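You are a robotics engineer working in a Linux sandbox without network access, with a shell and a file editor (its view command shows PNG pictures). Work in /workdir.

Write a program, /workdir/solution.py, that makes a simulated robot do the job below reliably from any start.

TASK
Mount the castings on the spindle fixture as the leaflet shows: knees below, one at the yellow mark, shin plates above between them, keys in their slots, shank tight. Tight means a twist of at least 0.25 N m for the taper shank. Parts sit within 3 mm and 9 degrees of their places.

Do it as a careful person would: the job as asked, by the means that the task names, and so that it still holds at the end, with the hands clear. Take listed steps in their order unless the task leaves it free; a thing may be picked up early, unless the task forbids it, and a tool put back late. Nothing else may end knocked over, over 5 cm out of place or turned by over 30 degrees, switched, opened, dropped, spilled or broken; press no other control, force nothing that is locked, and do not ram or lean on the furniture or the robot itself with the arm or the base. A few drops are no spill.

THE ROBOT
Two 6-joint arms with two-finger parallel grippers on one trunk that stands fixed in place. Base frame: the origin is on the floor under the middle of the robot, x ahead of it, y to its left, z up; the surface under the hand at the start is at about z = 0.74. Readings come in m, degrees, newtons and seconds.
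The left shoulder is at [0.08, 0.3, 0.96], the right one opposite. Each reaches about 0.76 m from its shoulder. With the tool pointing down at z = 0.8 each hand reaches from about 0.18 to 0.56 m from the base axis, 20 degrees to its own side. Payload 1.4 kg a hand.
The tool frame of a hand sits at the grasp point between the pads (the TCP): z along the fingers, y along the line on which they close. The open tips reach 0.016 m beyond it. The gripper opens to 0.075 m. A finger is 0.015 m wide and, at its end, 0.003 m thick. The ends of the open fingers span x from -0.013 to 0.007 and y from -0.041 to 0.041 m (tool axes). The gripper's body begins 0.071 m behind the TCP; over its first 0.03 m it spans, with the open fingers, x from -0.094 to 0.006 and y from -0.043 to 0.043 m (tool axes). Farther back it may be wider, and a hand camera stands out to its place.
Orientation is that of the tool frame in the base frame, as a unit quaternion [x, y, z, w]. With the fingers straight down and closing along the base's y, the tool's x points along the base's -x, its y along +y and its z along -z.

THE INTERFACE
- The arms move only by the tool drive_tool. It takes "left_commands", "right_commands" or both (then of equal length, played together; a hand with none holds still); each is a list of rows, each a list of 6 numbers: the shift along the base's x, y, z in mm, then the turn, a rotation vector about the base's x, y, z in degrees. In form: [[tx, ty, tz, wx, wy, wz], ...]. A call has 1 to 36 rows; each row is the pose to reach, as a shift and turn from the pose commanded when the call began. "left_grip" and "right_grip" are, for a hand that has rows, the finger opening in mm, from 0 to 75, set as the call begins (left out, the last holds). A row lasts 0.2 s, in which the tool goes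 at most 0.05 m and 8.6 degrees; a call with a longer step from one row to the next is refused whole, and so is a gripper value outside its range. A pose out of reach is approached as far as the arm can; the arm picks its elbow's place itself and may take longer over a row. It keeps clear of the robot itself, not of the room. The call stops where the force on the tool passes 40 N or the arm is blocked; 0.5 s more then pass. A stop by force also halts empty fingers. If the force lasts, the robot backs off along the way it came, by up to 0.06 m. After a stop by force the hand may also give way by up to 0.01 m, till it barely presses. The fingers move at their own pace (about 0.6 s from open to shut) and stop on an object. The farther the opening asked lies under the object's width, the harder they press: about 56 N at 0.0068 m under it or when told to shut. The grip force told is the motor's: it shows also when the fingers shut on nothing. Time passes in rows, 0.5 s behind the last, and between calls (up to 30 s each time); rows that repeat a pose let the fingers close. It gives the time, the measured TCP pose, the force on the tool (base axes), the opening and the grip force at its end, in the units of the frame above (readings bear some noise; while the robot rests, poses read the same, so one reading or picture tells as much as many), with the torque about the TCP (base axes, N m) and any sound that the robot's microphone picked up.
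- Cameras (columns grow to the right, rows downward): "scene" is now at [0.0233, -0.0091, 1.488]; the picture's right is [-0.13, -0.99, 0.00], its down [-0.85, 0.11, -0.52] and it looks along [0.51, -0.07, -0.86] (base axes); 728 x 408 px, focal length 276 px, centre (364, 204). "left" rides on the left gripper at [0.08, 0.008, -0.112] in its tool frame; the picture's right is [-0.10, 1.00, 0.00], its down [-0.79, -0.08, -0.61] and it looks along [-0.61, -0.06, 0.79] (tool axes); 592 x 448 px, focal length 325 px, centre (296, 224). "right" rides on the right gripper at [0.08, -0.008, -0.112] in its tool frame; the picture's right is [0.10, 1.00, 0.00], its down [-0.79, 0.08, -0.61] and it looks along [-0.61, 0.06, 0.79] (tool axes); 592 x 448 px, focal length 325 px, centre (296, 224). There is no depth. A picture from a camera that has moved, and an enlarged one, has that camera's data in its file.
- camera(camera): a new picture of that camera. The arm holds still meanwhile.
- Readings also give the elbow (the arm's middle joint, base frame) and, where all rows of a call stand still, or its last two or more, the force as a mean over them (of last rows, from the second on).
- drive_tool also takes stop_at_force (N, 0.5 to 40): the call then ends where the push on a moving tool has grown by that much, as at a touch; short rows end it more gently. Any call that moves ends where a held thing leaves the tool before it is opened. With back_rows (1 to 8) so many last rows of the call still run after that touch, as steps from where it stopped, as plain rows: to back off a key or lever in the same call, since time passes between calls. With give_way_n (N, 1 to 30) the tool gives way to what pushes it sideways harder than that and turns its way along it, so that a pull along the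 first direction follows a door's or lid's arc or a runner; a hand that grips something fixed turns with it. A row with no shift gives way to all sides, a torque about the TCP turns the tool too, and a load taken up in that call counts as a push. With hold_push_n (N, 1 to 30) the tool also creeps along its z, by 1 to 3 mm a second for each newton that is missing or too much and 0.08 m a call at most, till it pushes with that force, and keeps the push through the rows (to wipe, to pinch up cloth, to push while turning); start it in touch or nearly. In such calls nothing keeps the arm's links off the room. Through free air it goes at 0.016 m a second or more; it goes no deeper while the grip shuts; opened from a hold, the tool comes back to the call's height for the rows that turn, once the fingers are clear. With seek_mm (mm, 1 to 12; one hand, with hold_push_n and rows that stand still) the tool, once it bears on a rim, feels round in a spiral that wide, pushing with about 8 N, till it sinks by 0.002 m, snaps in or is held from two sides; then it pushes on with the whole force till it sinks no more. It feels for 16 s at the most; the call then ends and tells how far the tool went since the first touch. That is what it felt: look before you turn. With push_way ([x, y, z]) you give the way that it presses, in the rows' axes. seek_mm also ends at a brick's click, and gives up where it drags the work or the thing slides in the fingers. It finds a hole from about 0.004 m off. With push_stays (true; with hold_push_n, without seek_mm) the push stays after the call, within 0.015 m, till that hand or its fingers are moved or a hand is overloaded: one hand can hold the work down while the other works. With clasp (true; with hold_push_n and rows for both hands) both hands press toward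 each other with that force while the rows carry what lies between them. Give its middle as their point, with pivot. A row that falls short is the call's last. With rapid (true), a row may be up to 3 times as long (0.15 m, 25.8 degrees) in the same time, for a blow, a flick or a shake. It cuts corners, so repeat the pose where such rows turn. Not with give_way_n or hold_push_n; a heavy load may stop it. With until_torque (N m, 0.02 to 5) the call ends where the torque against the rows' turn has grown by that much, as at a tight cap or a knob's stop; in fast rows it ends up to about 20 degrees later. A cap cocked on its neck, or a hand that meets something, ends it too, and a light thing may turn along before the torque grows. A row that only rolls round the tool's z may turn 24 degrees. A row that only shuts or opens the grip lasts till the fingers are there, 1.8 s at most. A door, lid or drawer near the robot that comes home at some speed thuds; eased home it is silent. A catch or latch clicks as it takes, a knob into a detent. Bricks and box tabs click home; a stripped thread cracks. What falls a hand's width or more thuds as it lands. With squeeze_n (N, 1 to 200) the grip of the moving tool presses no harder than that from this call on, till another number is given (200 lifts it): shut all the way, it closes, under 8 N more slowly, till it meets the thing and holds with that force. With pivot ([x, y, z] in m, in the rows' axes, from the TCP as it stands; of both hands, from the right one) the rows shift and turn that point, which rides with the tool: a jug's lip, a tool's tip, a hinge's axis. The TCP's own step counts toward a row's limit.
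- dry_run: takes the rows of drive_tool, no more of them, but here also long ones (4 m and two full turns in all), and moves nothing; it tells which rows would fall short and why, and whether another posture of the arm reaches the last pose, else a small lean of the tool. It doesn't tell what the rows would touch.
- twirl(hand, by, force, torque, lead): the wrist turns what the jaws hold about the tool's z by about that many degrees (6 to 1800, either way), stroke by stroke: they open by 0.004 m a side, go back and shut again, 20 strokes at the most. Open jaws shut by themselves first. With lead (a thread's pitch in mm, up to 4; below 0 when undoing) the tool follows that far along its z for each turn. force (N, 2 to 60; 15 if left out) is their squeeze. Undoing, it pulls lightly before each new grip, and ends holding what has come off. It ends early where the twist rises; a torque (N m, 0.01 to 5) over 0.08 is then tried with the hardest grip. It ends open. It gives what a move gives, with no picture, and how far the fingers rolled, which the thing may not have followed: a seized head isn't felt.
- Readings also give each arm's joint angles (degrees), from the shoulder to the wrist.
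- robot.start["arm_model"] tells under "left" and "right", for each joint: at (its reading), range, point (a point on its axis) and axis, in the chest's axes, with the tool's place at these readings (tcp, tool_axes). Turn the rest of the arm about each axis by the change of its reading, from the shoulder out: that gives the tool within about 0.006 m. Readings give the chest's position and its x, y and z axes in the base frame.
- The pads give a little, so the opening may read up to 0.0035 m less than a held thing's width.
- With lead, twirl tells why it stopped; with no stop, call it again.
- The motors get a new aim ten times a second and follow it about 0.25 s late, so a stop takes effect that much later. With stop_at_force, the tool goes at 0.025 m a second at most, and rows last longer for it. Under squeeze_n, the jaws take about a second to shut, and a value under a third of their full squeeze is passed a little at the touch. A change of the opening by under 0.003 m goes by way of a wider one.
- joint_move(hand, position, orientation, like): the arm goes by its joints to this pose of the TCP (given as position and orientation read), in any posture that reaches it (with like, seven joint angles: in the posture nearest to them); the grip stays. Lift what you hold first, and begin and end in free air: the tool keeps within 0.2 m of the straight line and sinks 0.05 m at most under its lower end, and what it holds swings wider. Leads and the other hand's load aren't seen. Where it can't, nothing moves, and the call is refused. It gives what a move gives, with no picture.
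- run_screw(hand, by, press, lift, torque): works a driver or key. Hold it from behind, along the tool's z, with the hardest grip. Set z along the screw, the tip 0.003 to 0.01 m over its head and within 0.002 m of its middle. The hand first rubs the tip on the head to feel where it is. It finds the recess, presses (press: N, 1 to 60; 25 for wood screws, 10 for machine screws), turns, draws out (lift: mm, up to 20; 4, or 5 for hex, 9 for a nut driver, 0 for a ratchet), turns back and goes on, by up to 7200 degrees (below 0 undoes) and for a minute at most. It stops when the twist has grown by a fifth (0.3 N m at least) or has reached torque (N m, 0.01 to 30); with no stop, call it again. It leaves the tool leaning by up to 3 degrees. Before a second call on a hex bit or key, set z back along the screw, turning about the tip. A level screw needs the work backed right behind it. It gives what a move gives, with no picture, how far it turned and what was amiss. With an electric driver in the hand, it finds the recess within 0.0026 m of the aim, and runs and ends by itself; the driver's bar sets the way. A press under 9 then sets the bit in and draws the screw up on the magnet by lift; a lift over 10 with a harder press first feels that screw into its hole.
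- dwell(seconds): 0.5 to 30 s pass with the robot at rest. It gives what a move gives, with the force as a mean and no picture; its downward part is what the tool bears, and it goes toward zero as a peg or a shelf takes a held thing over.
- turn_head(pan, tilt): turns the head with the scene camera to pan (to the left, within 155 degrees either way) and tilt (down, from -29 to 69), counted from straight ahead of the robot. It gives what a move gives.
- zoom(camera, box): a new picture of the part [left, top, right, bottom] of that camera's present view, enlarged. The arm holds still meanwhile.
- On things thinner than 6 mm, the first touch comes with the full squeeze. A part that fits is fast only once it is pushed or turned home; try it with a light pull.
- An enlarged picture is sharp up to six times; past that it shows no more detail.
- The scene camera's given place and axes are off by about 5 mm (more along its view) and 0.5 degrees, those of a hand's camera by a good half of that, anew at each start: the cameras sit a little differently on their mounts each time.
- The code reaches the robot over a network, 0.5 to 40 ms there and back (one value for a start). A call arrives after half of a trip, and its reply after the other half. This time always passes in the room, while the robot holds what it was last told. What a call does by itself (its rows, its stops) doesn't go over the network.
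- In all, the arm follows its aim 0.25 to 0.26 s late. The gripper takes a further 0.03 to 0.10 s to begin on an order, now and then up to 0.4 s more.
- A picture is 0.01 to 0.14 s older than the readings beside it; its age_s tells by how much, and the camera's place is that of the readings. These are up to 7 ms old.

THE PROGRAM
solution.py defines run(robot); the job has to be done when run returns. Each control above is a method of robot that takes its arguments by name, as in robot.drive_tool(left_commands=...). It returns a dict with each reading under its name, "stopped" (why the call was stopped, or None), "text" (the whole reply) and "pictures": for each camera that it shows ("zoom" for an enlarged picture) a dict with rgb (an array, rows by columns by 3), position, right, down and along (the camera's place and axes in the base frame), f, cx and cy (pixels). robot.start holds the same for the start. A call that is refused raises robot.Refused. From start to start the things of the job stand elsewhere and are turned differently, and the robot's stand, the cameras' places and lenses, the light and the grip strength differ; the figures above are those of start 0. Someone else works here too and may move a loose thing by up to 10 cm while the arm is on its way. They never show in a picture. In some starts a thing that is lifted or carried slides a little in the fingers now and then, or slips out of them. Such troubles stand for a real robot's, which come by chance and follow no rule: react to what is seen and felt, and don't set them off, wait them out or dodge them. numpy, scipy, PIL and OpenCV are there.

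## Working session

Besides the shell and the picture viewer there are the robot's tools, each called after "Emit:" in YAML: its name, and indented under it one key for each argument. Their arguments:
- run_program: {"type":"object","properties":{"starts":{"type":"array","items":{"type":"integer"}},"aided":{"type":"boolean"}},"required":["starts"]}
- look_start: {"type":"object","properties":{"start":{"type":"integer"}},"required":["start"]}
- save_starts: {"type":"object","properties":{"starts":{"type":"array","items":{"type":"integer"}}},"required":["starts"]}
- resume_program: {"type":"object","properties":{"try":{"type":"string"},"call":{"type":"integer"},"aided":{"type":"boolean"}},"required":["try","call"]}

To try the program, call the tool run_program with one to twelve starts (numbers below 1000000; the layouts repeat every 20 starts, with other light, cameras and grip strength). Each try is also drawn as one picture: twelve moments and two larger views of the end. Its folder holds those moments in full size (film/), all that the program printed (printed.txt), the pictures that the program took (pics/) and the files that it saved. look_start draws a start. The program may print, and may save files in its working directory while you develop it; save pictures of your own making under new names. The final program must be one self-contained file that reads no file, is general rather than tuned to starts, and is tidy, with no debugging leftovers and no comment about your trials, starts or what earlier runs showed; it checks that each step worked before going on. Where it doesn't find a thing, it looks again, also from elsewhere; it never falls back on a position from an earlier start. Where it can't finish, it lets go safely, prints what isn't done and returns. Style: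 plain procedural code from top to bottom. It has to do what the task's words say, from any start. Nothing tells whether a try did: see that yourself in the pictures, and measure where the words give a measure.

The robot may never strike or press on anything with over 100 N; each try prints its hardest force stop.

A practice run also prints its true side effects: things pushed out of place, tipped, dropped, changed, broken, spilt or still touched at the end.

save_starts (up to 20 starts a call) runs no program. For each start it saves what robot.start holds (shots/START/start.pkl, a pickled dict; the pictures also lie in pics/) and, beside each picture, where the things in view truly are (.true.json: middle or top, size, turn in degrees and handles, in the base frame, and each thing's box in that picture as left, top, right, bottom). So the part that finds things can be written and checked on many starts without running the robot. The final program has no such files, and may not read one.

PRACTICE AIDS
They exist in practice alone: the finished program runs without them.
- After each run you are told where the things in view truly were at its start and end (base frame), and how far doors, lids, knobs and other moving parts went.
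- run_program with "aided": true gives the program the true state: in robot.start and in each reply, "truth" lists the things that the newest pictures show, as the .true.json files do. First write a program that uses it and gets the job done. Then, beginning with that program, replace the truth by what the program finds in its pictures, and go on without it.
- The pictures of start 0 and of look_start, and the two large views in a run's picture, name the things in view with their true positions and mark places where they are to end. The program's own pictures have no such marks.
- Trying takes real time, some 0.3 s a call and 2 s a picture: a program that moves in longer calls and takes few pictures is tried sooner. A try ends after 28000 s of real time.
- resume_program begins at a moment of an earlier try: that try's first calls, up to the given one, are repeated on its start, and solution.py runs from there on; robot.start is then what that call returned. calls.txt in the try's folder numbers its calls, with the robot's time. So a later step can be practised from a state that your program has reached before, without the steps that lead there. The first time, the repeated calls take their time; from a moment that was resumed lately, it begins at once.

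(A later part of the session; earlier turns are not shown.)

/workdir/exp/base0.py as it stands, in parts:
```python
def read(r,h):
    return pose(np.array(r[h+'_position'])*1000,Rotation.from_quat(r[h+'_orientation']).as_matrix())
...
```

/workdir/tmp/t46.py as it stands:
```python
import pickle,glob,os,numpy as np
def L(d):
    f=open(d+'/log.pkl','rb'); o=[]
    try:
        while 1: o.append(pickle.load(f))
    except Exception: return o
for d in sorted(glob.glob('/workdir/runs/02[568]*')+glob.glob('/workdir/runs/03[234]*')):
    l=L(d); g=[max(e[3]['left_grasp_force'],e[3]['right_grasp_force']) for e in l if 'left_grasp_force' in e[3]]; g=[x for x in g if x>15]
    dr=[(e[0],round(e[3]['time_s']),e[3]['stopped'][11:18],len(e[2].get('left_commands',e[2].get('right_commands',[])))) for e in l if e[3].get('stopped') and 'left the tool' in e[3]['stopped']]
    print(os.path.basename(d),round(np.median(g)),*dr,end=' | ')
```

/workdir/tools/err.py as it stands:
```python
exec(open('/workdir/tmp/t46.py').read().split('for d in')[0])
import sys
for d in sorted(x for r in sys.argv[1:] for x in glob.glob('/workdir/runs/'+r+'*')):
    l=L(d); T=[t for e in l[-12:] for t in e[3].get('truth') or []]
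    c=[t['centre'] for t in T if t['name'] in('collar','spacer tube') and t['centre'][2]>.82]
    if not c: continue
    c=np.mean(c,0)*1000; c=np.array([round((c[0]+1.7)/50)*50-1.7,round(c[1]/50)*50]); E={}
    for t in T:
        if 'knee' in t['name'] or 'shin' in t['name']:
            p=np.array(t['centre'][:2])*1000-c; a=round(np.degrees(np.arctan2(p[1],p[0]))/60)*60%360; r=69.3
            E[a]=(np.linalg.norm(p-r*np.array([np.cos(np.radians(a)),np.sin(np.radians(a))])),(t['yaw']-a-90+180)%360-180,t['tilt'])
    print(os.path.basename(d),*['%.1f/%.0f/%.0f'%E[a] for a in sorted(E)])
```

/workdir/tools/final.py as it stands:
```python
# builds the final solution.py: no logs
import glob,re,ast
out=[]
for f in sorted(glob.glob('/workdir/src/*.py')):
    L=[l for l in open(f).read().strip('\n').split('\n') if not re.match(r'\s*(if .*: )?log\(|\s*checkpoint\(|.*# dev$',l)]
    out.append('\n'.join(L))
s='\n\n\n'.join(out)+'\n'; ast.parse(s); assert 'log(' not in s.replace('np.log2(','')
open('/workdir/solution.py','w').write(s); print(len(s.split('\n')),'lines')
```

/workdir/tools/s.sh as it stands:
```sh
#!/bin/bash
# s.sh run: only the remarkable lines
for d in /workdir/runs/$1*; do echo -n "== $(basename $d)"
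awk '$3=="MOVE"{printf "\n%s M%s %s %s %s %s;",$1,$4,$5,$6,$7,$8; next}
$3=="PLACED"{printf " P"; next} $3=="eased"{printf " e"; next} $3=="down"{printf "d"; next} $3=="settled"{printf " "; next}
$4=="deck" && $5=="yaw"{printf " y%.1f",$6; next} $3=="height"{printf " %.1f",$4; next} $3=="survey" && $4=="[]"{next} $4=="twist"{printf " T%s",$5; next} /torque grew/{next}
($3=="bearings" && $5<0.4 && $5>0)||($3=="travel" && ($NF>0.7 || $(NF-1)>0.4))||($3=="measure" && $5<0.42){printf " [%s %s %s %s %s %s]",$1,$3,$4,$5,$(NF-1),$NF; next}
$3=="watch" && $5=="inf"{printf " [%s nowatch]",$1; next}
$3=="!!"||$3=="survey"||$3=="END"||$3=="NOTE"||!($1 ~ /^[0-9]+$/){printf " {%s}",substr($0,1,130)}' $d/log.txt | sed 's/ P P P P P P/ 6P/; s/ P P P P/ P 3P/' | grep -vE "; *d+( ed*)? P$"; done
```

```bash
cd /workdir; tools/s.sh 037 | grep -vE "; *d+( ed*)* P$" | cut -c1-620 | head -90; timeout 100 python3 tools/err.py 037 | head -14; grep -h "measure shank" runs/037*/log.txt | awk '{print $5}' | sort -n | head -8 | tr '\n' ' '
```

```text
== 037_start154
179 M5 knee l stop 7.93; ddd e [203 bearings right 0.39 2.78 818] P
247 M6 knee l goal 0.14; dd edd e y-2.6 y-2.1 y0.3 P 3P y-0.5 y-0.5
372 M10 bush r goal 0.29; [372 travel right [311.7 0.78 0.34] dd e P
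499 M14 shin l goal 0.19; d ed y-0.9 6P P y-0.3 y-0.7 y-0.3 y-0.7
572 M17 shank l goal 0.0; dd {586 1062 NOTE start thread 17} P {593 1071 NOTE stroke right 28 70.0 -0.94} 182.4 181.8 181.2 180.7 180.2 179.2 179.1 178.3 177.7 177.1 T0.24 T0.24 T0.49 T0.6 T0.5 T0.39 T0.76 T0.65 176.9 T0.24 T0.44 T0.72 T0.58 176.7 6P y-0.4 y-0.9 y-0.4 y-0.9 {777 1340 END 18 real 2146.95 cpu 143.42}
== 037_start160 {9 8 survey [('knee', 1)] #1} {32 68 NOTE hunt knee [536.4 276.6 773. ] 0.65 [557.4 275.4 779.9] -0.86 #2}
164 M4 knee l stop 4.57; ddd [185 measure knee 0.32 4.9] #27] P P
262 M6 knee l>r goal 9.47; ddd y0.3 P 3P y0.1 y0.1
530 M14 shin r goal 0.33; dddd e y-2.4 y0.3 6P P P y0.4 y0.3 y0.4 y0.3
575 M15 collar r goal 0.02; [577 bearings right 0.38 5.9 490] [577 measure collar 0.03 ] #95] {577 1098 NOTE failed}
634 M17 shank r goal 0.01; d {647 1219 NOTE start thread 21} P {654 1229 NOTE stroke right 29 50.0 -0.77} 181.7 181.1 180.5 179.9 179.2 178.7 178.0 177.4 176.7 T0.24 T0.3 T0.7 T0.71 176.3 T0.57 T0.48 T0.55 T0.89 176.6 6P y0.1 y0.0 y0.1 y0.0 {825 1475 END 18 real 2262.5 cpu 191.89}
== 037_start162 {9 8 survey [('knee', 1)] #1} {32 62 NOTE hunt knee [600.1 198.4 773. ] 0.63 [594.2 191. 771.4] 0.21 #2}
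241 M6 knee l>r goal 10.8; {245 492 NOTE way out [9. 9. 4.] 83.38 1154.72} dddd y0.3 P 3P y0.7 y0.7
510 M14 shin l goal 0.08; {519 969 !! drive_tool stopped in row 7 (left hand): the held thing left the tool; the commanded pose i []} {521 971 NOTE failed} {529 981 survey [('shin', 1)] #84} {538 994 NOTE hunt shin [574. 159.3 762. ] 0.63 [581.3 179.5 759.3] 0.29 #85} 6P
579 M14 shin r goal 0.22; dddd y-3.1 y1.7 y1.8 y-0.0 6P P y0.6 y0.7 y0.6 y0.7
659 M17 shank r goal 0.0; dd {673 1220 NOTE start thread 20} P {680 1229 NOTE stroke right 28 60.0 -0.87} 181.5 181.1 180.4 179.8 179.1 178.7 178.1 177.5 176.8 T0.26 176.5 T0.41 T0.41 T0.41 T0.85 T0.93 176.3 T0.25 T0.45 T0.7 T0.49 T0.86 T0.9 176.2 6P y1.4 {859 1470 NOTE recentre 0 0.15} y0.5 P 3P P P y0.5 y0.4 y0.5 {877 1503 END 18 real 2306.02 cpu 206.35}
== 037_start164
173 M6 knee l goal 0.06; dddd y-0.7 P 3P y-0.8 y-0.8
359 M12 shin l goal 0.1; {370 651 !! drive_tool stopped in row 13 (left hand): the held thing left the tool; the commanded pose []} {372 653 NOTE failed} {379 658 survey [('shin', 1)] #59} {388 671 NOTE hunt shin [542.2 381. 762. ] 0.62 [552.1 385. 761.2] 0.29 #60} 6P
392 M12 shin l goal 4.85; d ed [416 bearings left 0.3 5.19 637] P
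440 M14 shin l goal 0.84; dddd y-0.1 6P P y-0.8 y-0.5 y-0.8 y-0.5
514 M17 shank r goal 0.0; d e {528 924 NOTE start thread 11} P {535 932 NOTE stroke left 29 45.0 -0.71} 182.2 181.4 181.0 180.4 179.7 179.2 178.4 177.9 177.3 176.8 T0.39 T0.33 T0.82 T1.01 176.1 T0.72 T0.82 176.4 6P y-0.6 y-0.4 y-0.6 y-0.4 {713 1192 END 18 real 1804.36 cpu 146.53}
== 037_start165 {9 9 survey [('knee', 1)] #1} {32 67 NOTE hunt knee [437.5 -5. 773. ] 0.61 [458.3 9.5 779.8] -0.96 #2}
172 M4 knee l>r goal 9.7; {176 385 NOTE way out [-18. -18. 22.] 130.27 1365.04} {177 389 !! drive_tool stopped in row 9 (left hand): the held thing left the tool; the commanded pose i []} {179 390 NOTE failed} {186 397 survey [('knee', 1)] #26} {195 413 NOTE hunt knee [404.6 3. 773. ] 0.56 [419.3 11.4 776.5] -0.85 #27} P P P
198 M4 knee l>r goal 10.18; dddd [235 bearings left 0.33 2.57 1000] [235 bearings left 0.36 8.25 1000] [235 measure knee 0.41 -1.4] #39] P
235 M5 knee l goal 4.56; d ed ed ed ed ed ed e [265 bearings right 0.31 2.18 1000] P
270 M6 knee l goal 0.14; dddd y-1.2 y-1.2 y-0.9 P [308 bearings left 0.15 10.96 845] [308 bearings left 0.16 12.79 845] P P P y-0.2 y-0.2
469 M12 shin l stop 3.55; {477 979 NOTE tray 0.46 0.69} ddd P
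539 M14 shin l goal 0.01; ddd y-0.4 6P P y-0.3 y0.0 y-0.3 y0.0
594 M16 flange r goal 0.11; dd ed ed e ddd P
626 M17 shank r goal 0.0; d ed ed e {642 1255 NOTE start thread 22} P {649 1266 NOTE stroke right 30 35.0 -0.57} 181.7 181.1 180.4 179.8 179.2 178.4 177.9 177.3 176.8 T0.32 T1.03 T1.18 176.5 T0.51 T0.45 T0.76 T0.83 176.4 6P y-0.3 y0.1 y-0.3 y0.1 {815 1510 END 18 real 2309.21 cpu 187.41}
== 037_start173 {9 8 survey [('knee', 1)] #1} {32 62 NOTE hunt knee [607.4 310.7 773. ] 0.68 [593.3 324.6 780. ] -0.86 #2}
77 M1 bush l goal 0.39; dd ed ed e dd ed P
266 M6 knee l>r goal 9.28; d ed ed ed y-0.7 P 3P y-0.6 y-0.6
522 M14 shin l goal 0.32; ddd y0.7 6P P y-1.0 y1.0 y-1.0 y1.0
551 M15 collar r goal 0.01; [553 measure collar 0.03 ] #92] {553 1023 NOTE failed}
608 M17 shank r goal 0.12; dd e {625 1141 NOTE start thread 16} P {632 1150 NOTE stroke right 28 70.0 -0.94} 181.8 181.2 180.9 180.0 179.4 178.9 178.3 177.9 177.4 176.7 T0.63 T0.38 T0.25 T1.15 T0.8 176.4 T0.61 T0.86 176.1 6P y-0.9 y0.8 y-0.9 y0.8 {815 1417 END 18 real 2201.48 cpu 179.85}
== 037_start175 {9 8 survey [('knee', 1)] #1} {32 62 NOTE hunt knee [724.1 303. 773. ] 0.55 [766.6 326.4 759.7] 0.46 #2}
32 M0 deck r goal 2.32; [34 measure deck 0.14 -3.1] #4] {34 90 NOTE failed}
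251 M6 knee l stop 27.12; {258 512 NOTE failed} {268 527 survey [('knee', 1)] #40} {277 543 NOTE hunt knee [726.5 310.7 773. ] 0.57 [767.7 333.7 761. ] 0.47 #41}
277 M6 knee l stop 35.99; {286 581 NOTE failed} {294 588 survey [('knee', 1)] #44} {303 601 NOTE hunt knee [727.3 316.9 773. ] 0.54 [768.7 338.4 761.4] 0.47 #45}
329 M6 knee r goal 0.07; dddd ed e y-1.2 y-1.2 y-1.1 y-0.7 P P {377 738 NOTE failed}
377 M6 knee l goal 0.15; d eddd y-1.4 y-1.1 y-0.3 P 3P y-0.3 y-0.3
496 M10 bush r goal 0.4; [496 travel right [306.6 0.77 0.57] dd e P
615 M14 shin l goal 0.2; ddd y2.0 y1.6 y0.2 6P P y-0.0 y0.6 y-0.0 y0.6
695 M17 shank r goal 0.1; dd {709 1269 NOTE start thread 12} P {716 1276 NOTE stroke left 28 70.0 -0.94} 181.9 181.6 181.1 180.6 179.9 179.4 178.8 177.9 177.5 176.9 T0.25 T0.56 T0.82 176.1 T0.43 T0.25 T0.65 T0.77 177.2 6P y-1.0 y-0.2 y-1.0 y-0.2 {900 1545 END 18 real 2438.11 cpu 235.1}
== 037_start176 {9 9 survey [('knee', 1)] #1} {32 68 NOTE hunt knee [586.8 71. 773. ] 0.57 [611.4 69.2 766.6] 0.53 #2}
222 M6 knee l stop 15.51; {232 500 NOTE failed} {240 512 survey [('knee', 1)] #34} {249 531 NOTE hunt knee [579.7 74.2 773. ] 0.57 [610.8 83.7 778.9] -0.86 #35}
249 M6 knee l>r goal 9.32; ddd y3.4 y2.9 y0.7 P 3P y-0.0 y-0.0
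399 M11 bush l stop 16.79; {408 809 NOTE failed}
417 M11 bush l stop 18.84; {426 844 NOTE failed} {434 852 survey [('bush', 1)] #66} {443 864 NOTE way round bush 122.66 124.57} {443 864 NOTE hunt bush [746. 157. 757.] 0.65 [746.7 159.8 758.2] 1.0 #67}
541 M14 shin l goal 0.38; dd y-0.3 6P P y0.4 y-0.3 y0.4 y-0.3
617 M17 shank r goal 0.0; d {631 1179 NOTE start thread 23} P {638 1190 NOTE stroke right 29 70.0 -0.94} 181.9 181.5 180.8 180.3 179.7 179.1 178.3 177.5 176.9 T0.29 T0.45 T0.38 176.6 T0.56 T0.4 T0.3 T0.49 T0.33 T0.69 T0.58 176.5 T0.4 T0.33 T0.82 T1.03 176.7 6P y0.5 y-0.3 y0.5 y-0.3 {820 1458 END 18 real 2263.84 cpu 236.31}
== 037_start178
23 M0 deck r goal 1.64; [25 bearings right 0.12 14.62 1000] [25 measure deck 0.06 3.5] #2] {25 53 NOTE failed}
269 M6 knee l goal 0.23; dddd y1.1 y1.0 y0.8 P 3P y1.0 y1.0
418 M11 bush r goal 0.32; [418 travel right [299.1 0.92 0.91] ddd P
524 M14 shin l goal 0.21; dddd y-1.0 y-0.8 6P P y0.8 y-0.2 y0.8 y-0.2
600 M17 shank l goal 0.0; d ed ed ed e dd ed ed e {635 1180 NOTE start thread 15} P {642 1189 NOTE stroke right 29 40.0 -0.64} 182.1 181.4 180.7 180.2 179.7 178.9 178.3 177.8 177.4 176.4 T0.22 T0.6 T0.62 176.5 T0.21 T0.57 T0.87 176.5 6P y0.9 y-0.1 y0.9 y-0.1 {822 1450 END 18 real 2203.5 cpu 129.75}
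== 037_start179
207 M6 knee l goal 0.15; dd y0.4 P 3P y0.1 y0.1
410 M14 shin l goal 0.03; ddd y-0.2 6P P y0.2 y0.1 y0.2 y0.1
481 M17 shank l goal 0.0; d ed ed ed e {502 914 NOTE start thread 12} P {509 922 NOTE stroke right 29 50.0 -0.77} 182.1 181.4 180.9 180.2 179.6 179.0 178.4 177.9 177.3 176.7 T0.29 T0.63 T1.14 176.9 T0.31 T0.63 T1.02 T1.01 177.0 6P y0.6 y0.0 y0.6 y0.0 {691 1187 END 18 real 1896.25 cpu 112.5}
037_start154 1.1/0/0 1.5/-1/3 0.4/-1/0 1.0/0/3 0.7/2/0 1.0/0/3
037_start160 0.4/0/0 1.4/0/3 0.4/1/0 0.0/0/3 0.7/0/0 1.4/1/3
037_start162 1.1/1/0 0.1/0/3 1.9/3/0 0.0/0/3 1.2/0/0 0.1/0/3
037_start164 1.1/-1/0 1.1/0/3 1.0/1/0 1.0/0/3 1.7/1/0 1.0/-1/3
037_start165 1.1/-1/0 1.5/2/3 0.4/3/0 1.4/-2/3 0.4/0/0 1.4/-1/3
037_start173 2.0/1/0 1.5/0/3 1.9/2/0 2.0/-1/3 1.0/1/0 1.4/-1/3
037_start175 1.2/2/0 1.5/-1/3 1.2/0/0 0.0/-2/3 1.0/0/0 1.0/0/3
037_start176 2.0/-4/0 1.0/0/3 2.4/-1/0 1.0/1/3 0.7/1/0 1.1/0/3
037_start178 0.4/-1/0 1.0/0/3 1.2/-1/0 0.0/0/3 1.2/-1/0 1.1/1/3
037_start179 1.2/2/0 1.4/0/3 1.1/0/0 1.0/0/3 1.0/-1/0 1.0/1/3
0.43 0.47 0.47 0.47 0.47 0.47 0.47 0.48 
```

```bash
cd /workdir; python3 tools/final.py; cat > tmp/lint.py <<'E'
import ast,builtins,collections,symtable
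s=open('/workdir/solution.py').read(); t=ast.parse(s)
loads=collections.Counter(n.id for n in ast.walk(t) if isinstance(n,ast.Name) and isinstance(n.ctx,ast.Load))
top=set()
for n in t.body:
    if isinstance(n,ast.FunctionDef):
        if n.name in top: print('twice',n.name)
        top.add(n.name)
    elif isinstance(n,(ast.Import,ast.ImportFrom)): top|={(a.asname or a.name) for a in n.names}
    else: top|={x.id for x in ast.walk(n) if isinstance(x,ast.Name) and isinstance(x.ctx,ast.Store)}
print('unused top',[n for n in top if not loads[n]])
for f in t.body:
    if isinstance(f,ast.FunctionDef):
        st={x.id for x in ast.walk(f) if isinstance(x,ast.Name) and isinstance(x.ctx,ast.Store)}|{a.arg for x in ast.walk(f) if isinstance(x,ast.arguments) for a in x.args+x.kwonlyargs+[y for y in (x.vararg,x.kwarg) if y]}|{x.name for x in ast.walk(f) if isinstance(x,(ast.FunctionDef,ast.ExceptHandler)) and x.name}
        ld={x.id for x in ast.walk(f) if isinstance(x,ast.Name) and isinstance(x.ctx,ast.Load)}
        u=st-ld-{'_',f.name}; m=ld-st-top-set(dir(builtins))
        if u or m: print(f.name,'unused',u,'undefined',m)
        if (st-{f.name})&top-set('abkxyzT_i'): print(f.name,'shadows',(st-{f.name})&top)
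print(max(map(len,s.split('\n'))), sum(len(l)>150 for l in s.split('\n')))
E
python3 tmp/lint.py | head -40; sed -n 1,30p solution.py; sed -n '/^# -* moving/,/^# -* looking/p' solution.py | head -5; grep -n "^# ---" solution.py
```

```text
2039 lines
twice twist
unused top ['run']
about shadows {'centre'}
spread shadows {'twist'}
inverse shadows {'roll', 'lift'}
arm_line shadows {'lift'}
thinned shadows {'step'}
solid shadows {'patches', 'middle', 'other', 'step'}
bush_pieces shadows {'z', 'floor'}
knee_pieces shadows {'z', 'x', 'width'}
symmetries shadows {'k', 'kind'}
apart_from shadows {'other'}
hidden shadows {'things', 'k'}
outline shadows {'things', 'other'}
moved shadows {'things'}
align shadows {'aim', 'things', 'centre', 'width'}
edge_scores unused {'pixels'} undefined set()
grid shadows {'k', 'step'}
search shadows {'things'}
patches shadows {'k', 'kind'}
spots shadows {'centre', 'kind'}
resting shadows {'kind'}
attitudes shadows {'way', 'step', 'kind'}
likeness shadows {'other'}
matches shadows {'kind'}
find shadows {'other', 'kind'}
frames_at shadows {'roll', 'way'}
grasps shadows {'z', 'width', 'x', 'kind', 'cost', 'k', 'pad', 'floor', 'twist'}
opening_for shadows {'twist', 'width'}
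access shadows {'centre', 'kind'}
table_stops shadows {'place'}
stops shadows {'other'}
handovers shadows {'k', 'kind'}
next_move shadows {'k', 'kind'}
best_move shadows {'kind'}
take_readings shadows {'step'}
drive shadows {'k', 'step'}
route shadows {'cost', 'k', 'way'}
travel shadows {'way'}
snap shadows {'centre'}
import contextlib
import functools
import itertools

import cv2
import numpy as np
from scipy.linalg import block_diag
from scipy.spatial import cKDTree
from scipy.spatial.transform import Rotation

RAD = np.pi / 180
X, Y, Z = np.eye(3)
HANDS = ("left", "right")
TABLE = 740.0
ORDER = ["deck", *["bush"] * 3, *["knee"] * 3, "spacer", "deck", *["bush"] * 3, *["shin"] * 3, "collar", "flange", "shank"]
DECKS = [step for step, kind in enumerate(ORDER) if kind == "deck"]

PARTS = []                      # what has been found, the fixture first: each with its kind and its pose T
STACK = [None] * len(ORDER)     # for each step of the leaflet, the part that is mounted
CLUTTER = []                    # points on the other things that stand on the table
SHUNNED = []                    # the hands and grasps that have failed on the present step
ARMS = {}                       # for each hand: its readings, its command, and what is known of its errors


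# ---------------------------------------------------------------- poses (4 x 4 matrices, mm)

def rot(vector):
    return cv2.Rodrigues(np.asarray(vector, float))[0]


# ---------------------------------------------------------------- moving

STIFFNESS = np.array([80, 80, 80, 10, 10, 10]) * 1000.0
FRICTION = np.array([0.22, 0.2, 0.32, 0.32, 0.32, 0.3]) * RAD

25:# ---------------------------------------------------------------- poses (4 x 4 matrices, mm)
92:# ---------------------------------------------------------------- the arms' kinematics
177:# ---------------------------------------------------------------- shapes
230:# ---------------------------------------------------------------- the parts (mm, origin in the middle of the underside)
335:# ---------------------------------------------------------------- the gripper (tool axes) and the room it needs
405:# ---------------------------------------------------------------- matching shapes to pictures
576:# ---------------------------------------------------------------- finding the parts on the table
756:# ---------------------------------------------------------------- choosing grasps, and stops on the way to change them
996:# ---------------------------------------------------------------- where the hands truly are
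1066:# ---------------------------------------------------------------- moving
1210:# ---------------------------------------------------------------- looking
1483:# ---------------------------------------------------------------- picking and placing
1829:# ---------------------------------------------------------------- screwing the shank down
1913:# ---------------------------------------------------------------- the job
```

```bash
cd /workdir; cat src/65_arm.py
```

```text
# ---------------------------------------------------------------- where the hands truly are

def joint_terms(hand, q):
    """How each joint moves the tool, and the torque of the arm's weight on it."""
    frames, s = links(hand, q), SIDE[hand]
    axes = np.array([T[:3, :3] @ axis for T, axis in zip(frames, (Z * s, Y, Y, Y, X * s, Z * s))])
    p = np.array([T[:3, 3] for T in frames])
    centres = np.array([p[0], (p[1] + p[2]) / 2, (p[2] + p[3]) / 2, apply(frames[3], (0, 0, 55)), p[4], apply(frames[5], (5, 0, 75))])
    weights = np.array([0, 1.4, 1.0, 0.47, 0.4, 0.7]) * 9.81e-3
    torque = [-weights[j:] @ (centres[j:] - p[j]) @ np.cross(Z, axes[j]) for j in range(6)]
    return np.c_[np.cross(axes, p[6] - p[:6]), axes].T, np.array(torque)


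def forget_errors(hand):
    ARMS[hand].update(error=np.zeros(len(ERROR_SPREAD)), doubt=np.diag(ERROR_SPREAD ** 2))


def joint_errors(hand, q):
    e = ARMS[hand]["error"]
    return e[OFFSET] + e[SAG] * joint_terms(hand, q)[1] + e[BACKLASH] * ARMS[hand]["play"]


def true_pose(hand, T):
    """Where the tool is when it reads T."""
    e, q = ARMS[hand]["error"], inverse(hand, T)
    return changed(tool_at(hand, q + joint_errors(hand, q)), e[REST])


def reading_for(hand, T):
    """The reading at which the tool truly is at T, or as near as it gets."""
    q = posture(hand, changed(within_range(hand, inverse(hand, T)), -ARMS[hand]["error"][REST]))
    return within_range(hand, q - joint_errors(hand, q))


def tool(hand):
    return true_pose(hand, ARMS[hand]["read"])


def error_effect(hand):
    """How each of the errors shifts and turns the tool where it is now."""
    arm, T = ARMS[hand], tool(hand)
    J, torque = joint_terms(hand, posture(hand, T))
    base = np.eye(6)
    base[:3, 3:] = np.cross(np.eye(3), T[:3, 3] - ROOT[hand]).T
    return np.c_[J, J * torque, J * arm["play"], base, np.r_[T[:3, :3], np.zeros((3, 3))], np.eye(6)]


def reading(reply, hand):
    return pose(np.array(reply[hand + "_position"]) * 1000, Rotation.from_quat(reply[hand + "_orientation"]).as_matrix())


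def take_readings(reply, hand, path):
    """Notes where a hand got to along the path of commands; what it holds went with it."""
    arm, T = ARMS[hand], reading(reply, hand)
    q = inverse(hand, np.array([arm["read"], *path, T]))
    q[1:-1] += q[-1] - q[-2]
    step = difference(T, arm["read"])
    for change in np.diff(q if norm(step[:3]) > 8 else q[[0, -1]], axis=0):
        arm["play"] = np.clip(arm["play"] - change / (0.3 * RAD), -1, 1)
    keep = np.ones(len(ERROR_SPREAD))
    keep[REST] = 0.95 * np.exp(-norm(step[:3]) / 200 - norm(step[3:]) / 0.7)
    arm["error"] = arm["error"] * keep
    arm["doubt"] = arm["doubt"] * np.outer(keep, keep) + np.diag((1 - keep ** 2 + 1e-5) * ERROR_SPREAD ** 2)
    arm.update(read=T, opening=reply[hand + "_grip_width"] * 1000, twist=reply[hand + "_moment"][2])
    if arm["part"]:
        arm["part"]["T"] = tool(hand) @ arm["hold"]
        if arm["opening"] < min(3, arm["width"] / 2):
            arm["part"]["lost"], arm["part"] = "dropped", None


# ---------------------------------------------------------------- moving

STIFFNESS = np.array([80, 80, 80, 10, 10, 10]) * 1000.0
FRICTION = np.array([0.22, 0.2, 0.32, 0.32, 0.32, 0.3]) * RAD


def recover(robot, reply):
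    """After a stop the commanded poses aren't known: they are set to those that are read. The stack may have been hit."""
    for hand, arm in ARMS.items():
        T = reading(reply, hand)
        arm.update(command=T, aim=T, sent=inverse(hand, T), lead=np.zeros(6))
        with contextlib.suppress(robot.Refused):
            reply = robot.joint_move(hand=hand, position=reply[hand + "_position"], orientation=reply[hand + "_orientation"],
                                     like=reply[hand + "_joint angles"])
        take_readings(reply, hand, [])
    if STACK[0]:
        STACK[0]["lost"] = True


def drive(robot, hand, commands, grip=None, **options):
    """Sends a hand along commanded poses. False if it was stopped."""
    arm, path = ARMS[hand], []
    for start, T in zip([arm["command"], *commands], commands):
        step = difference(T, start)
        count = int(max(norm(step[:3]) / 48, norm(step[3:]) / (8.4 * RAD))) + 1
        path += [changed(start, step * (k + 1) / count) for k in range(count)]
    if grip is not None:
        options[hand + "_grip"] = float(grip)
    for k in range(0, len(path), 36):
        rows = [(difference(T, arm["command"]) / (1, 1, 1, RAD, RAD, RAD)).tolist() for T in path[k:k + 36]]
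        reply = robot.drive_tool(**{hand + "_commands": rows}, **options)
        take_readings(reply, hand, path[k:k + 36])
        if reply["stopped"] or "out of reach" in reply["text"]:
            recover(robot, reply)
            return False
        arm["command"] = path[k:k + 36][-1]
    return True


def paced(poses, pace):
    """Rows through the poses, at most so many mm apart, that start and end gently."""
    steps = np.array([difference(b, a) for a, b in zip(poses, poses[1:])])
    marks = np.r_[0, np.cumsum(np.maximum(norm(steps[:, :3]) / pace, norm(steps[:, 3:]) / (7.5 * RAD)) + 1e-6)]
    count = int(marks[-1] + 2.3)
    speeds = np.minimum(1, np.minimum(np.arange(count) + 1.5, np.arange(count, 0, -1)) / 2.5)
    at = np.interp(np.cumsum(speeds) / speeds.sum() * marks[-1], marks, np.arange(len(marks))) - 1e-9
    return [changed(poses[int(a)], steps[int(a)] * (a % 1)) for a in at]


def next_command(hand, T, press):
    """The command that brings the soft joints to the reading T: ahead of their friction, and bearing the held part.

    With press, the part is also pushed straight down at its middle by so many newtons."""
    arm, q = ARMS[hand], inverse(hand, T)
    J, torque = joint_terms(hand, q)
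    arm["lead"] = np.clip(arm["lead"] + (q - arm["sent"]) / (0.75 * FRICTION), -1, 1)
    arm.update(aim=T, sent=q)
    force, lever = -press * Z, np.zeros(3)
    if arm["part"]:
        force = force + WEIGHT[arm["part"]["kind"]] * Z
        lever = T[:3, :3] @ apply(arm["hold"], SHAPES[arm["part"]["kind"]]["middle"] * Z)
    q = q + np.r_[force, np.cross(lever, force)] @ J / STIFFNESS
    return forward(hand, q + arm["lead"] * (FRICTION + abs(torque) * (0, 0.035 * RAD, 0, 0, 0, 0)))


def glide(robot, hand, poses, pace, grip=None, press=0, **options):
    """Takes the tool straight from pose to pose, by so many mm a row."""
    aims = paced([ARMS[hand]["aim"], *(reading_for(hand, changed(T, ARMS[hand]["trim"])) for T in poses)], pace)
    return drive(robot, hand, [next_command(hand, T, press) for T in aims], grip, **options)


def trim(hand, T, gain):
    """Learns from a miss of the pose T how far the tool trails its commands."""
    most = np.diag(spread(12, 15, 3, 3))
    ARMS[hand]["trim"] = np.clip(ARMS[hand]["trim"] + gain * difference(T, tool(hand)), -most, most)


def settle(robot, hand, T, within, tries):
    """Corrects the tool until it is so near to T; its height counts for less."""
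    for _ in range(tries):
        if norm(difference(T, tool(hand))[:3] * (1, 1, 0.6)) > within:
            trim(hand, T, 0.7)
            glide(robot, hand, [T], 4)


def other(hand):
    return HANDS[hand == "left"]


def arms_gap(hand, tools):
    """How far the arm keeps from the other one in each of these tool poses, up to 50 mm."""
    tree = cKDTree(arm_points(other(hand), tool(other(hand))))
    hand_gap = tree.query(placed(tools, hand_points()), distance_upper_bound=50)[0].min(-1)
    return np.minimum(hand_gap, tree.query(arm_line(hand, tools))[0].min(-1) - ARM_RADIUS).clip(max=50)


def ways_off(hand, T):
    """The posture at T, and postures by way of which the arm may leave it: above it, nearer to the shoulder or farther, or behind the tool."""
    out = unit((T[:3, 3] - ROOT[hand]) * (1, 1, 0))
    shifts = [up * Z - back * out for up, back in ((0, 0), (35, 8), (80, 20), (150, 50), (230, 110), (30, 60), (90, 130), (110, -40))]
    q = posture(hand, np.array([shifted(T, shift) for shift in (*shifts, 20 * Z - 70 * T[:3, 2])]))
    return np.clip(q, *LIMITS.T + ARMS[hand]["error"][OFFSET])


def route(hand, T, opening=0):
    """Tool poses on a short way to T that keeps clear of everything, and of the ends of the joints' ranges."""
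    arm, start = ARMS[hand], tool(hand)
    tree = obstacles(apart_from(arm["part"]), arm_points(other(hand), tool(other(hand))))
    load = apply(arm["hold"], thinned(SHAPES[arm["part"]["kind"]]["skin"], 9)) if arm["part"] else np.zeros((1, 3))
    vias = [ways_off(hand, end) for end in (start, T)]
    ways = [np.array([vias[0][0], a, b, vias[1][0]]) for a, b in itertools.product(*vias)]
    spans = [norm(np.diff(way, axis=0) * (450, 350, 300, 200, 170, 100)) for way in ways]
    least, best = np.inf, None
    for span, way in sorted(zip(spans, ways), key=lambda pair: pair[0].sum()):
        if span.sum() < least:
            q = np.concatenate([np.linspace(a, b, int(length / 25) + 2)[1:] for a, b, length in zip(way, way[1:], span)])
            tools = np.array([tool_at(hand, each) for each in [way[0], *q]])
            gaps = np.array([*clearances(hand, tools, max(opening, arm["opening"]), tree, 25), gap(tools, [load], tree, 25),
                             arms_gap(hand, tools) / 2, 20 + 2 * leeway(hand, tools)])
            wanted = np.minimum(*(gaps[:, [k]] + 0.3 * norm(tools[:, :3, 3] - tools[k, :3, 3]) for k in (0, -1)))
            lack = np.maximum(1 - (gaps + 1) / np.clip(wanted, 3, 25), 0)
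            cost = span.sum() + 1500 * lack.max() ** 2 + 100 * (lack ** 2).sum()
            if cost < least:
                least, best = cost, tools[1:]
                lacks = lack.max(1)  # dev
    log("travel", hand, T[:3, 3], "lack", lacks[3], lacks[:3].max())
    return best


def travel(robot, hand, T, grip=None):
    """Takes a hand through free air to T. False if it doesn't get there, or loses what it holds.

    An arm that has been nearly stretched is given time to come to rest."""
    arm, load = ARMS[hand], ARMS[hand]["part"]
    arm["trim"] = arm["trim"] / 2
    for _ in range(3):
        way = route(hand, T, grip or 0)
        arrived = glide(robot, hand, way, 24 if load else 34, grip)
        if inverse(hand, way)[:, 2].min() < 40 * RAD:
            drive(robot, hand, [arm["command"]] * 4)
        if arrived or arm["part"] is not load or norm(difference(T, tool(hand))[:3]) < 25:
            return arm["part"] is load
        glide(robot, hand, [shifted(tool(hand), 40 * Z - 30 * unit(tool(hand)[:3, 3] - ROOT[hand]))], 15)
    return False
```

```bash
cd /workdir; python3 tmp/lint.py | grep -v shadows; sed -n 25,404p solution.py
```

```text
twice twist
unused top ['run']
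edge_scores unused {'pixels'} undefined set()
156 4
# ---------------------------------------------------------------- poses (4 x 4 matrices, mm)

def rot(vector):
    return cv2.Rodrigues(np.asarray(vector, float))[0]


def rotvec(R):
    return Rotation.from_matrix(R[..., :3, :3]).as_rotvec()


def pose(p=(0, 0, 0), R=None):
    T = np.eye(4)
    T[:3, 3] = p
    if R is not None:
        T[:3, :3] = R
    return T


def turn(axis, degrees, p=(0, 0, 0)):
    return pose(p, rot(np.asarray(axis) * degrees * RAD))


def inv(T):
    return pose(-T[:3, :3].T @ T[:3, 3], T[:3, :3].T)


def apply(T, points):
    return np.asarray(points) @ T[:3, :3].T + T[:3, 3]


def shifted(T, by):
    return pose(T[:3, 3] + by, T[:3, :3])


def about(centre, change):
    """The motion that shifts the centre by change[:3] and turns about it by change[3:]."""
    R = rot(change[3:])
    return pose(centre + change[:3] - R @ centre, R)


def difference(T, start):
    """The shift and the turn that lead from the start to T."""
    return np.r_[T[:3, 3] - start[:3, 3], rotvec(T[:3, :3] @ start[:3, :3].T)]


def changed(T, change):
    return about(T[:3, 3], change) @ T


def spread(side, up, lean, twist):
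    """How far a pose may be off, in mm and degrees."""
    return np.diag([side, side, up, lean * RAD, lean * RAD, twist * RAD])


def norm(v):
    return np.linalg.norm(v, axis=-1)


def unit(v):
    return v / np.maximum(norm(v), 1e-9)[..., None]


def nearest(poses, T):
    """Which of the poses is turned most like T."""
    return norm(rotvec(poses @ inv(T))).argmin()


# ---------------------------------------------------------------- the arms' kinematics

UPPER_ARM, FOREARM, FOREARM_KINK = 264.0, np.hypot(245, 60), np.arctan2(60, 245)
SHOULDER_OUT, WRIST, TOOL = 20.0, 74.0, np.array([44.0, 0.0, 166.3])
ROOT = {"left": np.array([60.0, 300.0, 960.0]), "right": np.array([60.0, -300.0, 960.0])}
SIDE = {"left": -1, "right": 1}
LIMITS = np.array([[-148, 173], [-88, 118], [2, 175], [-88, 88], [2, 178], [-118, 118]]) * RAD

# The unknown errors of an arm: offset, sag under gravity and backlash of each joint, the pose of its base,
# the place of its tool, and a small rest that changes from pose to pose.
OFFSET, SAG, BACKLASH, BASE, TIP, REST = slice(0, 6), slice(6, 12), slice(12, 18), slice(18, 24), slice(24, 27), slice(27, 33)
ERROR_SPREAD = np.r_[np.array([0.8, 0.7, 1, 2.5, 2, 3, 0, 0.15, 0.5, 0.5, 1.2, 0.4, 0.15, 0.04, 0.03, 0.04, 0.1, 0.1]) * RAD,
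                     13, 8, 4, 0.3 * RAD, 0.8 * RAD, 0, 2, 2, 2, np.diag(spread(0.9, 0.9, 0.25, 0.25))]


def links(hand, q):
    """The frames of the six joints and of the tool."""
    s = SIDE[hand]
    steps = (pose(ROOT[hand], rot(Z * s * q[0])), pose(X * SHOULDER_OUT, rot(Y * q[1])),
             pose(Z * UPPER_ARM, rot(Y * q[2])), pose((-60, 0, 245), rot(Y * q[3])),
             pose(Z * WRIST, rot(X * s * (q[4] - np.pi / 2))), pose(R=rot(Z * s * q[5])), pose(TOOL))
    return list(itertools.accumulate(steps, np.matmul))


def forward(hand, q):
    return links(hand, q)[-1]


def inverse(hand, T):
    """Joint angles for tool poses."""
    s, R = SIDE[hand], T[..., :3, :3]
    w = T[..., :3, 3] - R @ TOOL - ROOT[hand]
    pan = np.arctan2(w[..., 1], w[..., 0])
    c, n = np.cos(pan)[..., None], np.sin(pan)[..., None]
    ahead, aside = c * R[..., 0, :] + n * R[..., 1, :], c * R[..., 1, :] - n * R[..., 0, :]
    pitch = np.arctan2(ahead[..., 2], R[..., 2, 2]) % (2 * np.pi)
    swing = np.arcsin(np.clip(-aside[..., 2], -1, 1))
    roll = np.arctan2(aside[..., 0], aside[..., 1])
    out = np.hypot(w[..., 0], w[..., 1]) - SHOULDER_OUT - WRIST * np.sin(pitch)
    up = w[..., 2] - WRIST * np.cos(pitch)
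    bend = np.arccos(np.clip((out ** 2 + up ** 2 - UPPER_ARM ** 2 - FOREARM ** 2) / (2 * UPPER_ARM * FOREARM), -1, 1))
    lift = np.arctan2(out, up) - np.arctan2(FOREARM * np.sin(bend), UPPER_ARM + FOREARM * np.cos(bend))
    elbow = bend + FOREARM_KINK
    return np.stack([s * pan, lift, elbow, pitch - lift - elbow, np.pi / 2 + s * swing, s * roll], -1)


def base_of(hand):
    return about(ROOT[hand], ARMS[hand]["error"][BASE])


def tool_at(hand, q):
    """Where the tool truly is at these true joint angles."""
    return base_of(hand) @ forward(hand, q) @ pose(ARMS[hand]["error"][TIP])


def posture(hand, T):
    """The true joint angles for true tool poses."""
    return inverse(hand, inv(base_of(hand)) @ T @ pose(-ARMS[hand]["error"][TIP]))


def leeway(hand, T):
    """By how many degrees the joints stay inside their range, as they stand and as they are read, for true tool poses."""
    q = np.array([inverse(hand, T), posture(hand, T) - ARMS[hand]["error"][OFFSET]])
    margin = np.minimum(q - LIMITS[:, 0], LIMITS[:, 1] - q).min(-1)
    return np.minimum(margin / RAD - 3, ((q[..., 2] - FOREARM_KINK) / RAD - 14) / 2).min(0)


def within_range(hand, q):
    """The tool pose of the nearest posture in which the elbow is a little bent and no joint is at its stop."""
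    q = q + max(FOREARM_KINK + 10 * RAD - q[2], 0) * np.array([0, -0.49, 1, -0.51, 0, 0])
    return forward(hand, np.clip(q, LIMITS[:, 0] + RAD, LIMITS[:, 1] - RAD))


def arm_line(hand, T):
    """Points along the arm from the wrist's motor to the elbow, for tool poses."""
    q = inverse(hand, T)
    pan, lift, pitch = SIDE[hand] * q[..., :1], q[..., 1:2], q[..., 1:4].sum(-1, keepdims=True)
    out = np.cos(pan) * X + np.sin(pan) * Y
    elbow = ROOT[hand] + out * (SHOULDER_OUT + UPPER_ARM * np.sin(lift)) + Z * UPPER_ARM * np.cos(lift)
    wrist = T[..., :3, 3] - T[..., :3, :3] @ TOOL
    hinge = wrist - WRIST * (out * np.sin(pitch) + Z * np.cos(pitch))
    motor = wrist + 42 * (Z * np.sin(pitch) - out * np.cos(pitch))
    return np.stack([motor, wrist, (wrist + hinge) / 2, *np.linspace(hinge, elbow, 7)], -2)


# ---------------------------------------------------------------- shapes

def loft(rings):
    """Triangles that join closed rings of equally many points."""
    a = np.asarray(rings, float)
    b = np.roll(a, -1, 1)
    return np.concatenate([np.stack([a[:-1], b[:-1], b[1:]], 2), np.stack([a[:-1], b[1:], a[1:]], 2)]).reshape(-1, 3, 3)


def lathe(profile, sides=32, phase=0):
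    a = np.arange(sides) * 2 * np.pi / sides + phase * RAD
    return loft([np.c_[r * np.cos(a), r * np.sin(a), np.full(sides, z)] for r, z in profile])


def block(profile):
    return loft([[(x, y, z), (-x, y, z), (-x, -y, z), (x, -y, z)] for x, y, z in profile])


def box(low, high):
    x, y, z = np.subtract(high, low) / 2
    return block([(0, 0, -z), (x, y, -z), (x, y, z), (0, 0, z)]) + np.add(low, high) / 2


def thinned(points, step):
    return points[np.unique(np.floor(points / step), axis=0, return_index=True)[1]]


def solid(pieces, step=1.2, crease=38):
    """A shape: its triangles, points on its skin, and points on its edges with the two faces that meet there."""
    faces = np.concatenate(pieces)
    normal = np.cross(faces[:, 1] - faces[:, 0], faces[:, 2] - faces[:, 0])
    real, random = norm(normal) > 1e-6, np.random.default_rng(0)
    patches = np.repeat(faces, np.ceil(norm(normal) / 5).astype(int), 0)
    skin = np.einsum("ij,ijk->ik", random.dirichlet((1, 1, 1), len(patches)), patches)
    faces, normal = faces[real], unit(normal[real])
    corners, index = np.unique(faces.reshape(-1, 3).round(4) + 0.0, axis=0, return_inverse=True)
    index = index.reshape(-1, 3)
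    sides = np.sort(np.stack([index, np.roll(index, -1, 1)], 2).reshape(-1, 2), 1)
    order = np.lexsort(sides.T)
    twin = np.flatnonzero((sides[order[1:]] == sides[order[:-1]]).all(1))
    one, other = normal[order[twin] // 3], normal[order[twin + 1] // 3]
    a, b = corners[sides[order[twin]].T]
    flat = (one * other).sum(1)
    sharp = flat < np.cos(crease * RAD)
    count = np.floor(norm(b - a) / step + random.random(len(a))).astype(int) * (flat < 0.99999)
    edge = np.repeat(np.arange(len(a)), count)
    along = (np.arange(len(edge)) - (np.cumsum(count) - count)[edge] + 0.5) / count[edge]
    middle = (corners.min(0) + corners.max(0)) / 2
    return dict(faces=faces, normal=normal, corners=corners, middle=middle, radius=norm(corners - middle).max(),
                points=a[edge] + (b - a)[edge] * along[:, None], way=unit(b - a)[edge],
                one=one[edge], other=other[edge], sharp=sharp[edge], skin=thinned(np.r_[corners, skin], 3))


# ---------------------------------------------------------------- the parts (mm, origin in the middle of the underside)

def ring(inner, outer, height, chamfer):
    return [lathe([(inner, 0), (outer - chamfer, 0), (outer, chamfer), (outer, height - chamfer),
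                   (outer - chamfer, height), (inner, height), (inner, 0)])]


def fixture_pieces():
    heads = [lathe([(5.2, 10), (5.2, 11.2), (0, 11.2)], 12) + (x, y, 0) for x in (-70.2, 70.2) for y in (-70.2, 70.2)]
    return [box((-85, -85, 1), (85, 85, 9.8)), *heads,
            lathe([(63, 9.8), (62, 9.8), (62, 21.2), (19.9, 21.2), (19.9, 28), (0, 28)], 48),
            lathe([(10, 28), (9.24, 28), (9.24, 158), (6.3, 163.3), (0, 163.3)], 6),
            lathe([(4.6, 163.3), (4.6, 191.2), (4, 192.2), (0, 192.2)], 16)]


def tray_pieces():
    cup = lathe([(13.7, 8), (12.7, 8), (12.7, 23), (5.6, 23), (5.6, 8)], 20)
    return [box((-80, -128, 0), (80, 128, 8)), *(cup + (x, y, 0) for x, y, _ in CUPS)]


def deck_pieces():
    arm = box((15, -8.9, 0), (55.5, 8.9, 13.5))
    pocket = block([(0, 0, 0), (13.85, 16.47, 0), (13.85, 16.47, 17.5), (10.5, 12.85, 17.5), (10.5, 12.85, 3.8), (0, 0, 3.8)])
    return [lathe([(9.53, 0), (20.96, 0), (20.96, 25), (9.53, 25), (9.53, 0)], 6),
            *(apply(turn(Z, a), piece) for a in (0, 120, 240) for piece in (arm, pocket + X * POCKET_RADIUS))]


def bush_pieces():
    slot, floor = 2.38, 27.9
    angles = np.linspace(1, -1, 7) * np.arccos(slot / 5.86)
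    bore = 5.86 * np.c_[np.cos(angles), -np.sin(angles)]
    wall = np.array([(slot, -12), (9.5, -12), (9.5, -4), (9.5, 0), (9.5, 4), (9.5, 12), (slot, 12)])
    halves = [np.c_[points[[0, *range(7), 6]], [min(z, floor)] + [z] * 7 + [min(z, floor)]] for points, z in
              ((wall * 0, 0), (wall, 0), (wall, floor), (wall, 34), (bore, 34), (bore, floor), (bore, 10), (bore * 0, 10))]
    return [loft([np.r_[half, half * (-1, -1, 1)] for half in halves])]


def stem_pieces(top):
    key = lathe([(0, -8.7), (1.6, -8.7), (1.6, 8.7), (0, 8.7)], 10)
    return [lathe([(0, 0), (3.5, 0), (5, 1.5), *top], 16), apply(turn(X, 90, (0, 0, 18.3)), key)]


def knee_pieces():
    """A shell that is round outside and boxed inside, with its notch towards +x, on a keyed stem."""
    s = np.array([0, 0.12, 0.4, 0.7, 1, 1.25, 1.5, 1.75, 2, 2.25, 2.5, 2.93, 3, 3.25, 3.5, 3.75, 4, 4.4, 4.8, 5])
    inner = np.c_[np.interp(s, range(6), [-18.4, -18.4, -7.8, 6.5, 20, 20]), np.interp(s, range(6), [-11.3, 5.8, 17, 17, 7.5, -6])]
    thickness = (24 - norm(inner)) * np.r_[0.52, np.ones(18), 0.63]
    widths, notches = [14.8, 18.5, 24.4] + [25.3] * 15 + [24.4, 16.1], [0] * 12 + [7.2] + [6.2] * 5 + [8.25, 11.1]
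    sections = []
    for p, t, width, notch, groove in zip(inner, thickness, widths, notches, np.minimum(2 * s, 2)):
        drop = np.r_[t * np.array([0.9, 0.21, 0.04]) if notch else groove * np.array([1, 0.9, 0.5]), t * np.array([0, 0.02, 0.15, 0.9, 1, 1])]
        x, z = (p + unit(p) * (t - drop)[:, None]).T
        sections.append(np.c_[x, notch + (width - notch) * np.array([0, 0.08, 0.25, 0.55, 0.78, 0.93, 1, 1, 0]), z + 42])
    first, last = (np.where([1, 0, 1], section[-1], section) for section in (sections[0], sections[-1]))
    half = loft([first, *sections, last])
    half = half[(half[..., 1] > 0).any(1)]
    return [half[:, ::-1], half * (1, -1, 1), *stem_pieces([(5, 60)])]


def shin_pieces():
    """A plate with its notch towards +x, on a keyed stem."""
    r = np.array([13.1, 14.25, 15.8, 19.8, 23.9, 25.6, 27.3, 28.6, 29.6, 29.5, 28.9, 27.6, 25.9, 24, 22.1, 20.65, 19.5, 18.75, 18.5])
    r, a = np.r_[r, r[-2:0:-1]], np.arange(36) * 10 * RAD
    edge = np.c_[r * np.cos(a) - 0.95, r * np.sin(a)]
    rim = edge - 2 * unit(np.roll(edge, -1, 0) - np.roll(edge, 1, 0))[:, ::-1] * (1, -1)
    layers = ((edge * 0, 39.7), (edge, 39.7), (edge, 44), (rim, 44), (rim, 42.8), (rim * 0, 42.8))
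    return [loft([np.c_[points, np.full(36, z)] for points, z in layers]), *stem_pieces([(5, 28.5), (6.8, 39.7)])]


POCKET_RADIUS, CUP_DEPTH = 69.0, 15
CUPS = [(x, y, 8) for x in (-40, 40) for y in (-85, 0, 85)]
MARK = np.array([-76.0, 0, 10])
SHAPES = dict(fixture=solid(fixture_pieces(), 1.6), tray=solid(tray_pieces(), 2), deck=solid(deck_pieces()),
              bush=solid(bush_pieces(), 0.8), knee=solid(knee_pieces(), 1, 180), shin=solid(shin_pieces(), 0.8),
              spacer=solid(ring(10.4, 14, 65, 0), 0.8), collar=solid(ring(10.3, 21, 22, 0), 0.8),
              flange=solid(ring(5.8, 27, 11, 0), 0.8),
              shank=solid([lathe([(5.4, 0), (20.7, 0), (20.7, 19.5), (18.3, 20), (16.3, 50), (12.5, 50), (12.5, 22), (5.4, 22), (5.4, 0)])], 0.8))
SHAPES["fixture"]["labels"] = box((-85, -12, 9), (-64, 12, 10))
SHAPES["tray"]["labels"] = np.r_[box((-80, -40, 7), (-63, 40, 8)), box((63, -40, 7), (80, 40, 8))]
COUNT = dict(fixture=1, tray=1, deck=2, flange=1, shank=1, collar=1, spacer=1, shin=3, knee=3, bush=6)
WEIGHT = dict(deck=2.1, flange=1.5, shank=2.5, collar=0.1, spacer=1.1, shin=0.4, knee=1.5, bush=0.0)
SEEN = dict.fromkeys(COUNT, 0.42) | dict(tray=0.3, knee=0.36, shin=0.38)     # the least share of its edges that a part shows
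CASTINGS, ROUND = ("knee", "shin"), ("spacer", "collar", "flange", "shank")


def symmetries(kind):
    """The motions that leave a part as it is."""
    count = dict(fixture=1, tray=2, deck=3, bush=2, knee=1, shin=1).get(kind, 24)
    turns = np.array([turn(Z, 360 * k / count) for k in range(count)])
    flip = turn(X, 180, 2 * SHAPES[kind]["middle"])
    return np.r_[turns, flip @ turns] if kind in ("spacer", "collar", "flange") else turns


def things(parts):
    return [(SHAPES[part["kind"]], part["T"]) for part in parts]


def middle(part):
    return apply(part["T"], SHAPES[part["kind"]]["middle"])


def apart_from(*parts):
    return [other for other in PARTS if not any(other is part for part in parts)]


# ---------------------------------------------------------------- the gripper (tool axes) and the room it needs

def finger_piece():
    stations = ((-68, 5.8, -94, 23.5, 3), (-54, 5.9, -94, 23.5, 3), (-50, 6, -75, 23.3, 3), (-29, 6.2, -44, 14.25, 1.8),
                (-13, 6.35, -30, 7.3, 1), (-2, 6.5, -19.5, 5.2, 0.1), (13, 6.65, -6, 2.4, 0), (16, 4.6, -4, 0.8, 0))
    rings = [[(front, thick, z), (back, thick, z), (back, inner, z), (front, 0, z)] for z, front, back, thick, inner in stations]
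    return loft([[np.mean(rings[0], 0)] * 4, *rings, [np.mean(rings[-1], 0)] * 4])


FINGERS = solid([finger_piece()]), solid([(finger_piece() * (1, -1, 1))[:, ::-1]])
PALM = solid([box((-94, -43, -86), (6, 43, -68)), box((-92, -14, -108), (-70, 14, -85)),
              lathe([(0, -150), (28, -150), (28, -86)], 12) - (44, 0, 0)], 3)
CAMERA = solid([apply(turn(Y, -38, (84, 0, -117)), box((-14, -20, -14), (14, 20, 14))),
                apply(turn(Y, -8, (30, 0, -125)), box((-50, -8, -5), (50, 8, 5)))], 3)
FINGER_POINTS = np.r_[thinned(FINGERS[0]["skin"][FINGERS[0]["skin"][:, 2] > -20], 6), thinned(FINGERS[0]["skin"], 16)]
BODY_POINTS = np.r_[thinned(PALM["skin"], 17), thinned(CAMERA["skin"], 13)]
FINGER_PROBES = FINGER_POINTS, thinned(FINGERS[0]["skin"], 4.5)
BODY_PROBES = BODY_POINTS, thinned(np.r_[PALM["skin"], CAMERA["skin"]], 7)
PAD_CORE = np.array([(x, 0, z) for z in range(-14, 12) for x in range(z - 13, 3)])
ARM_RADIUS = 40
BALL = ARM_RADIUS * unit(np.random.default_rng(0).normal(size=(60, 3)))
STAND = np.concatenate([list(itertools.product(range(-2, 179, 10), range(-440, 441, 10), [852])),
                        *(centre + 68 * unit(np.random.default_rng(k).normal(size=(250, 3))) for k, centre in enumerate(
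                            [(60, y, z) for y in (-300, 300) for z in (900, 940, 980)] + [(-70, 0, z) for z in range(900, 1400, 70)]))])


def gripper_things(T, opening):
    return [(FINGERS[0], T @ pose(Y * opening / 2)), (FINGERS[1], T @ pose(-Y * opening / 2)), (PALM, T)]


def placed(T, points):
    return points @ T[..., :3, :3].swapaxes(-1, -2) + T[..., None, :3, 3]


def finger_points(opening):
    points = FINGER_POINTS + Y * np.asarray(opening)[..., None, None] / 2
    return np.concatenate([points, points * (1, -1, 1)], -2)


def hand_points(opening=75):
    return np.r_[finger_points(opening), BODY_POINTS]


def arm_points(hand, T):
    return np.r_[apply(T, hand_points()), (arm_line(hand, T)[:, None] + BALL).reshape(-1, 3)]


def obstacles(parts, *more):
    return cKDTree(np.concatenate([*(apply(T, shape["skin"]) for shape, T in things(parts)), STAND, *CLUTTER, *more]), balanced_tree=False)


def gap(poses, probes, tree, most):
    """How far a body keeps from the obstacles and the table in each pose. Where it comes close, its finer probes are used."""
    gaps, close = np.zeros(len(poses)), np.ones(len(poses), bool)
    for points in probes:
        at = placed(poses[close], points)
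        gaps[close] = np.minimum(tree.query(at, distance_upper_bound=most)[0].min(-1), at[..., 2].min(-1) - TABLE + 4).clip(max=most)
        close, most = (gaps > 1.5) & (gaps < 13), 13
    return gaps


def clearances(hand, tools, opening, tree, most=20):
    """The gaps that the fingers and the rest of the arm keep, for tool poses."""
    fingers = np.array([tools, tools * (1, -1, 1, 1)])
    fingers[..., 3] += fingers[..., 1] * np.reshape(opening, (-1, 1)) / 2
    line = arm_line(hand, tools)
    arm = np.minimum(tree.query(line, distance_upper_bound=ARM_RADIUS + most)[0], line[..., 2] - TABLE + 4).min(-1) - ARM_RADIUS
    return np.minimum(*(gap(T, FINGER_PROBES, tree, most) for T in fingers)), np.minimum(gap(tools, BODY_PROBES, tree, most), arm)
```

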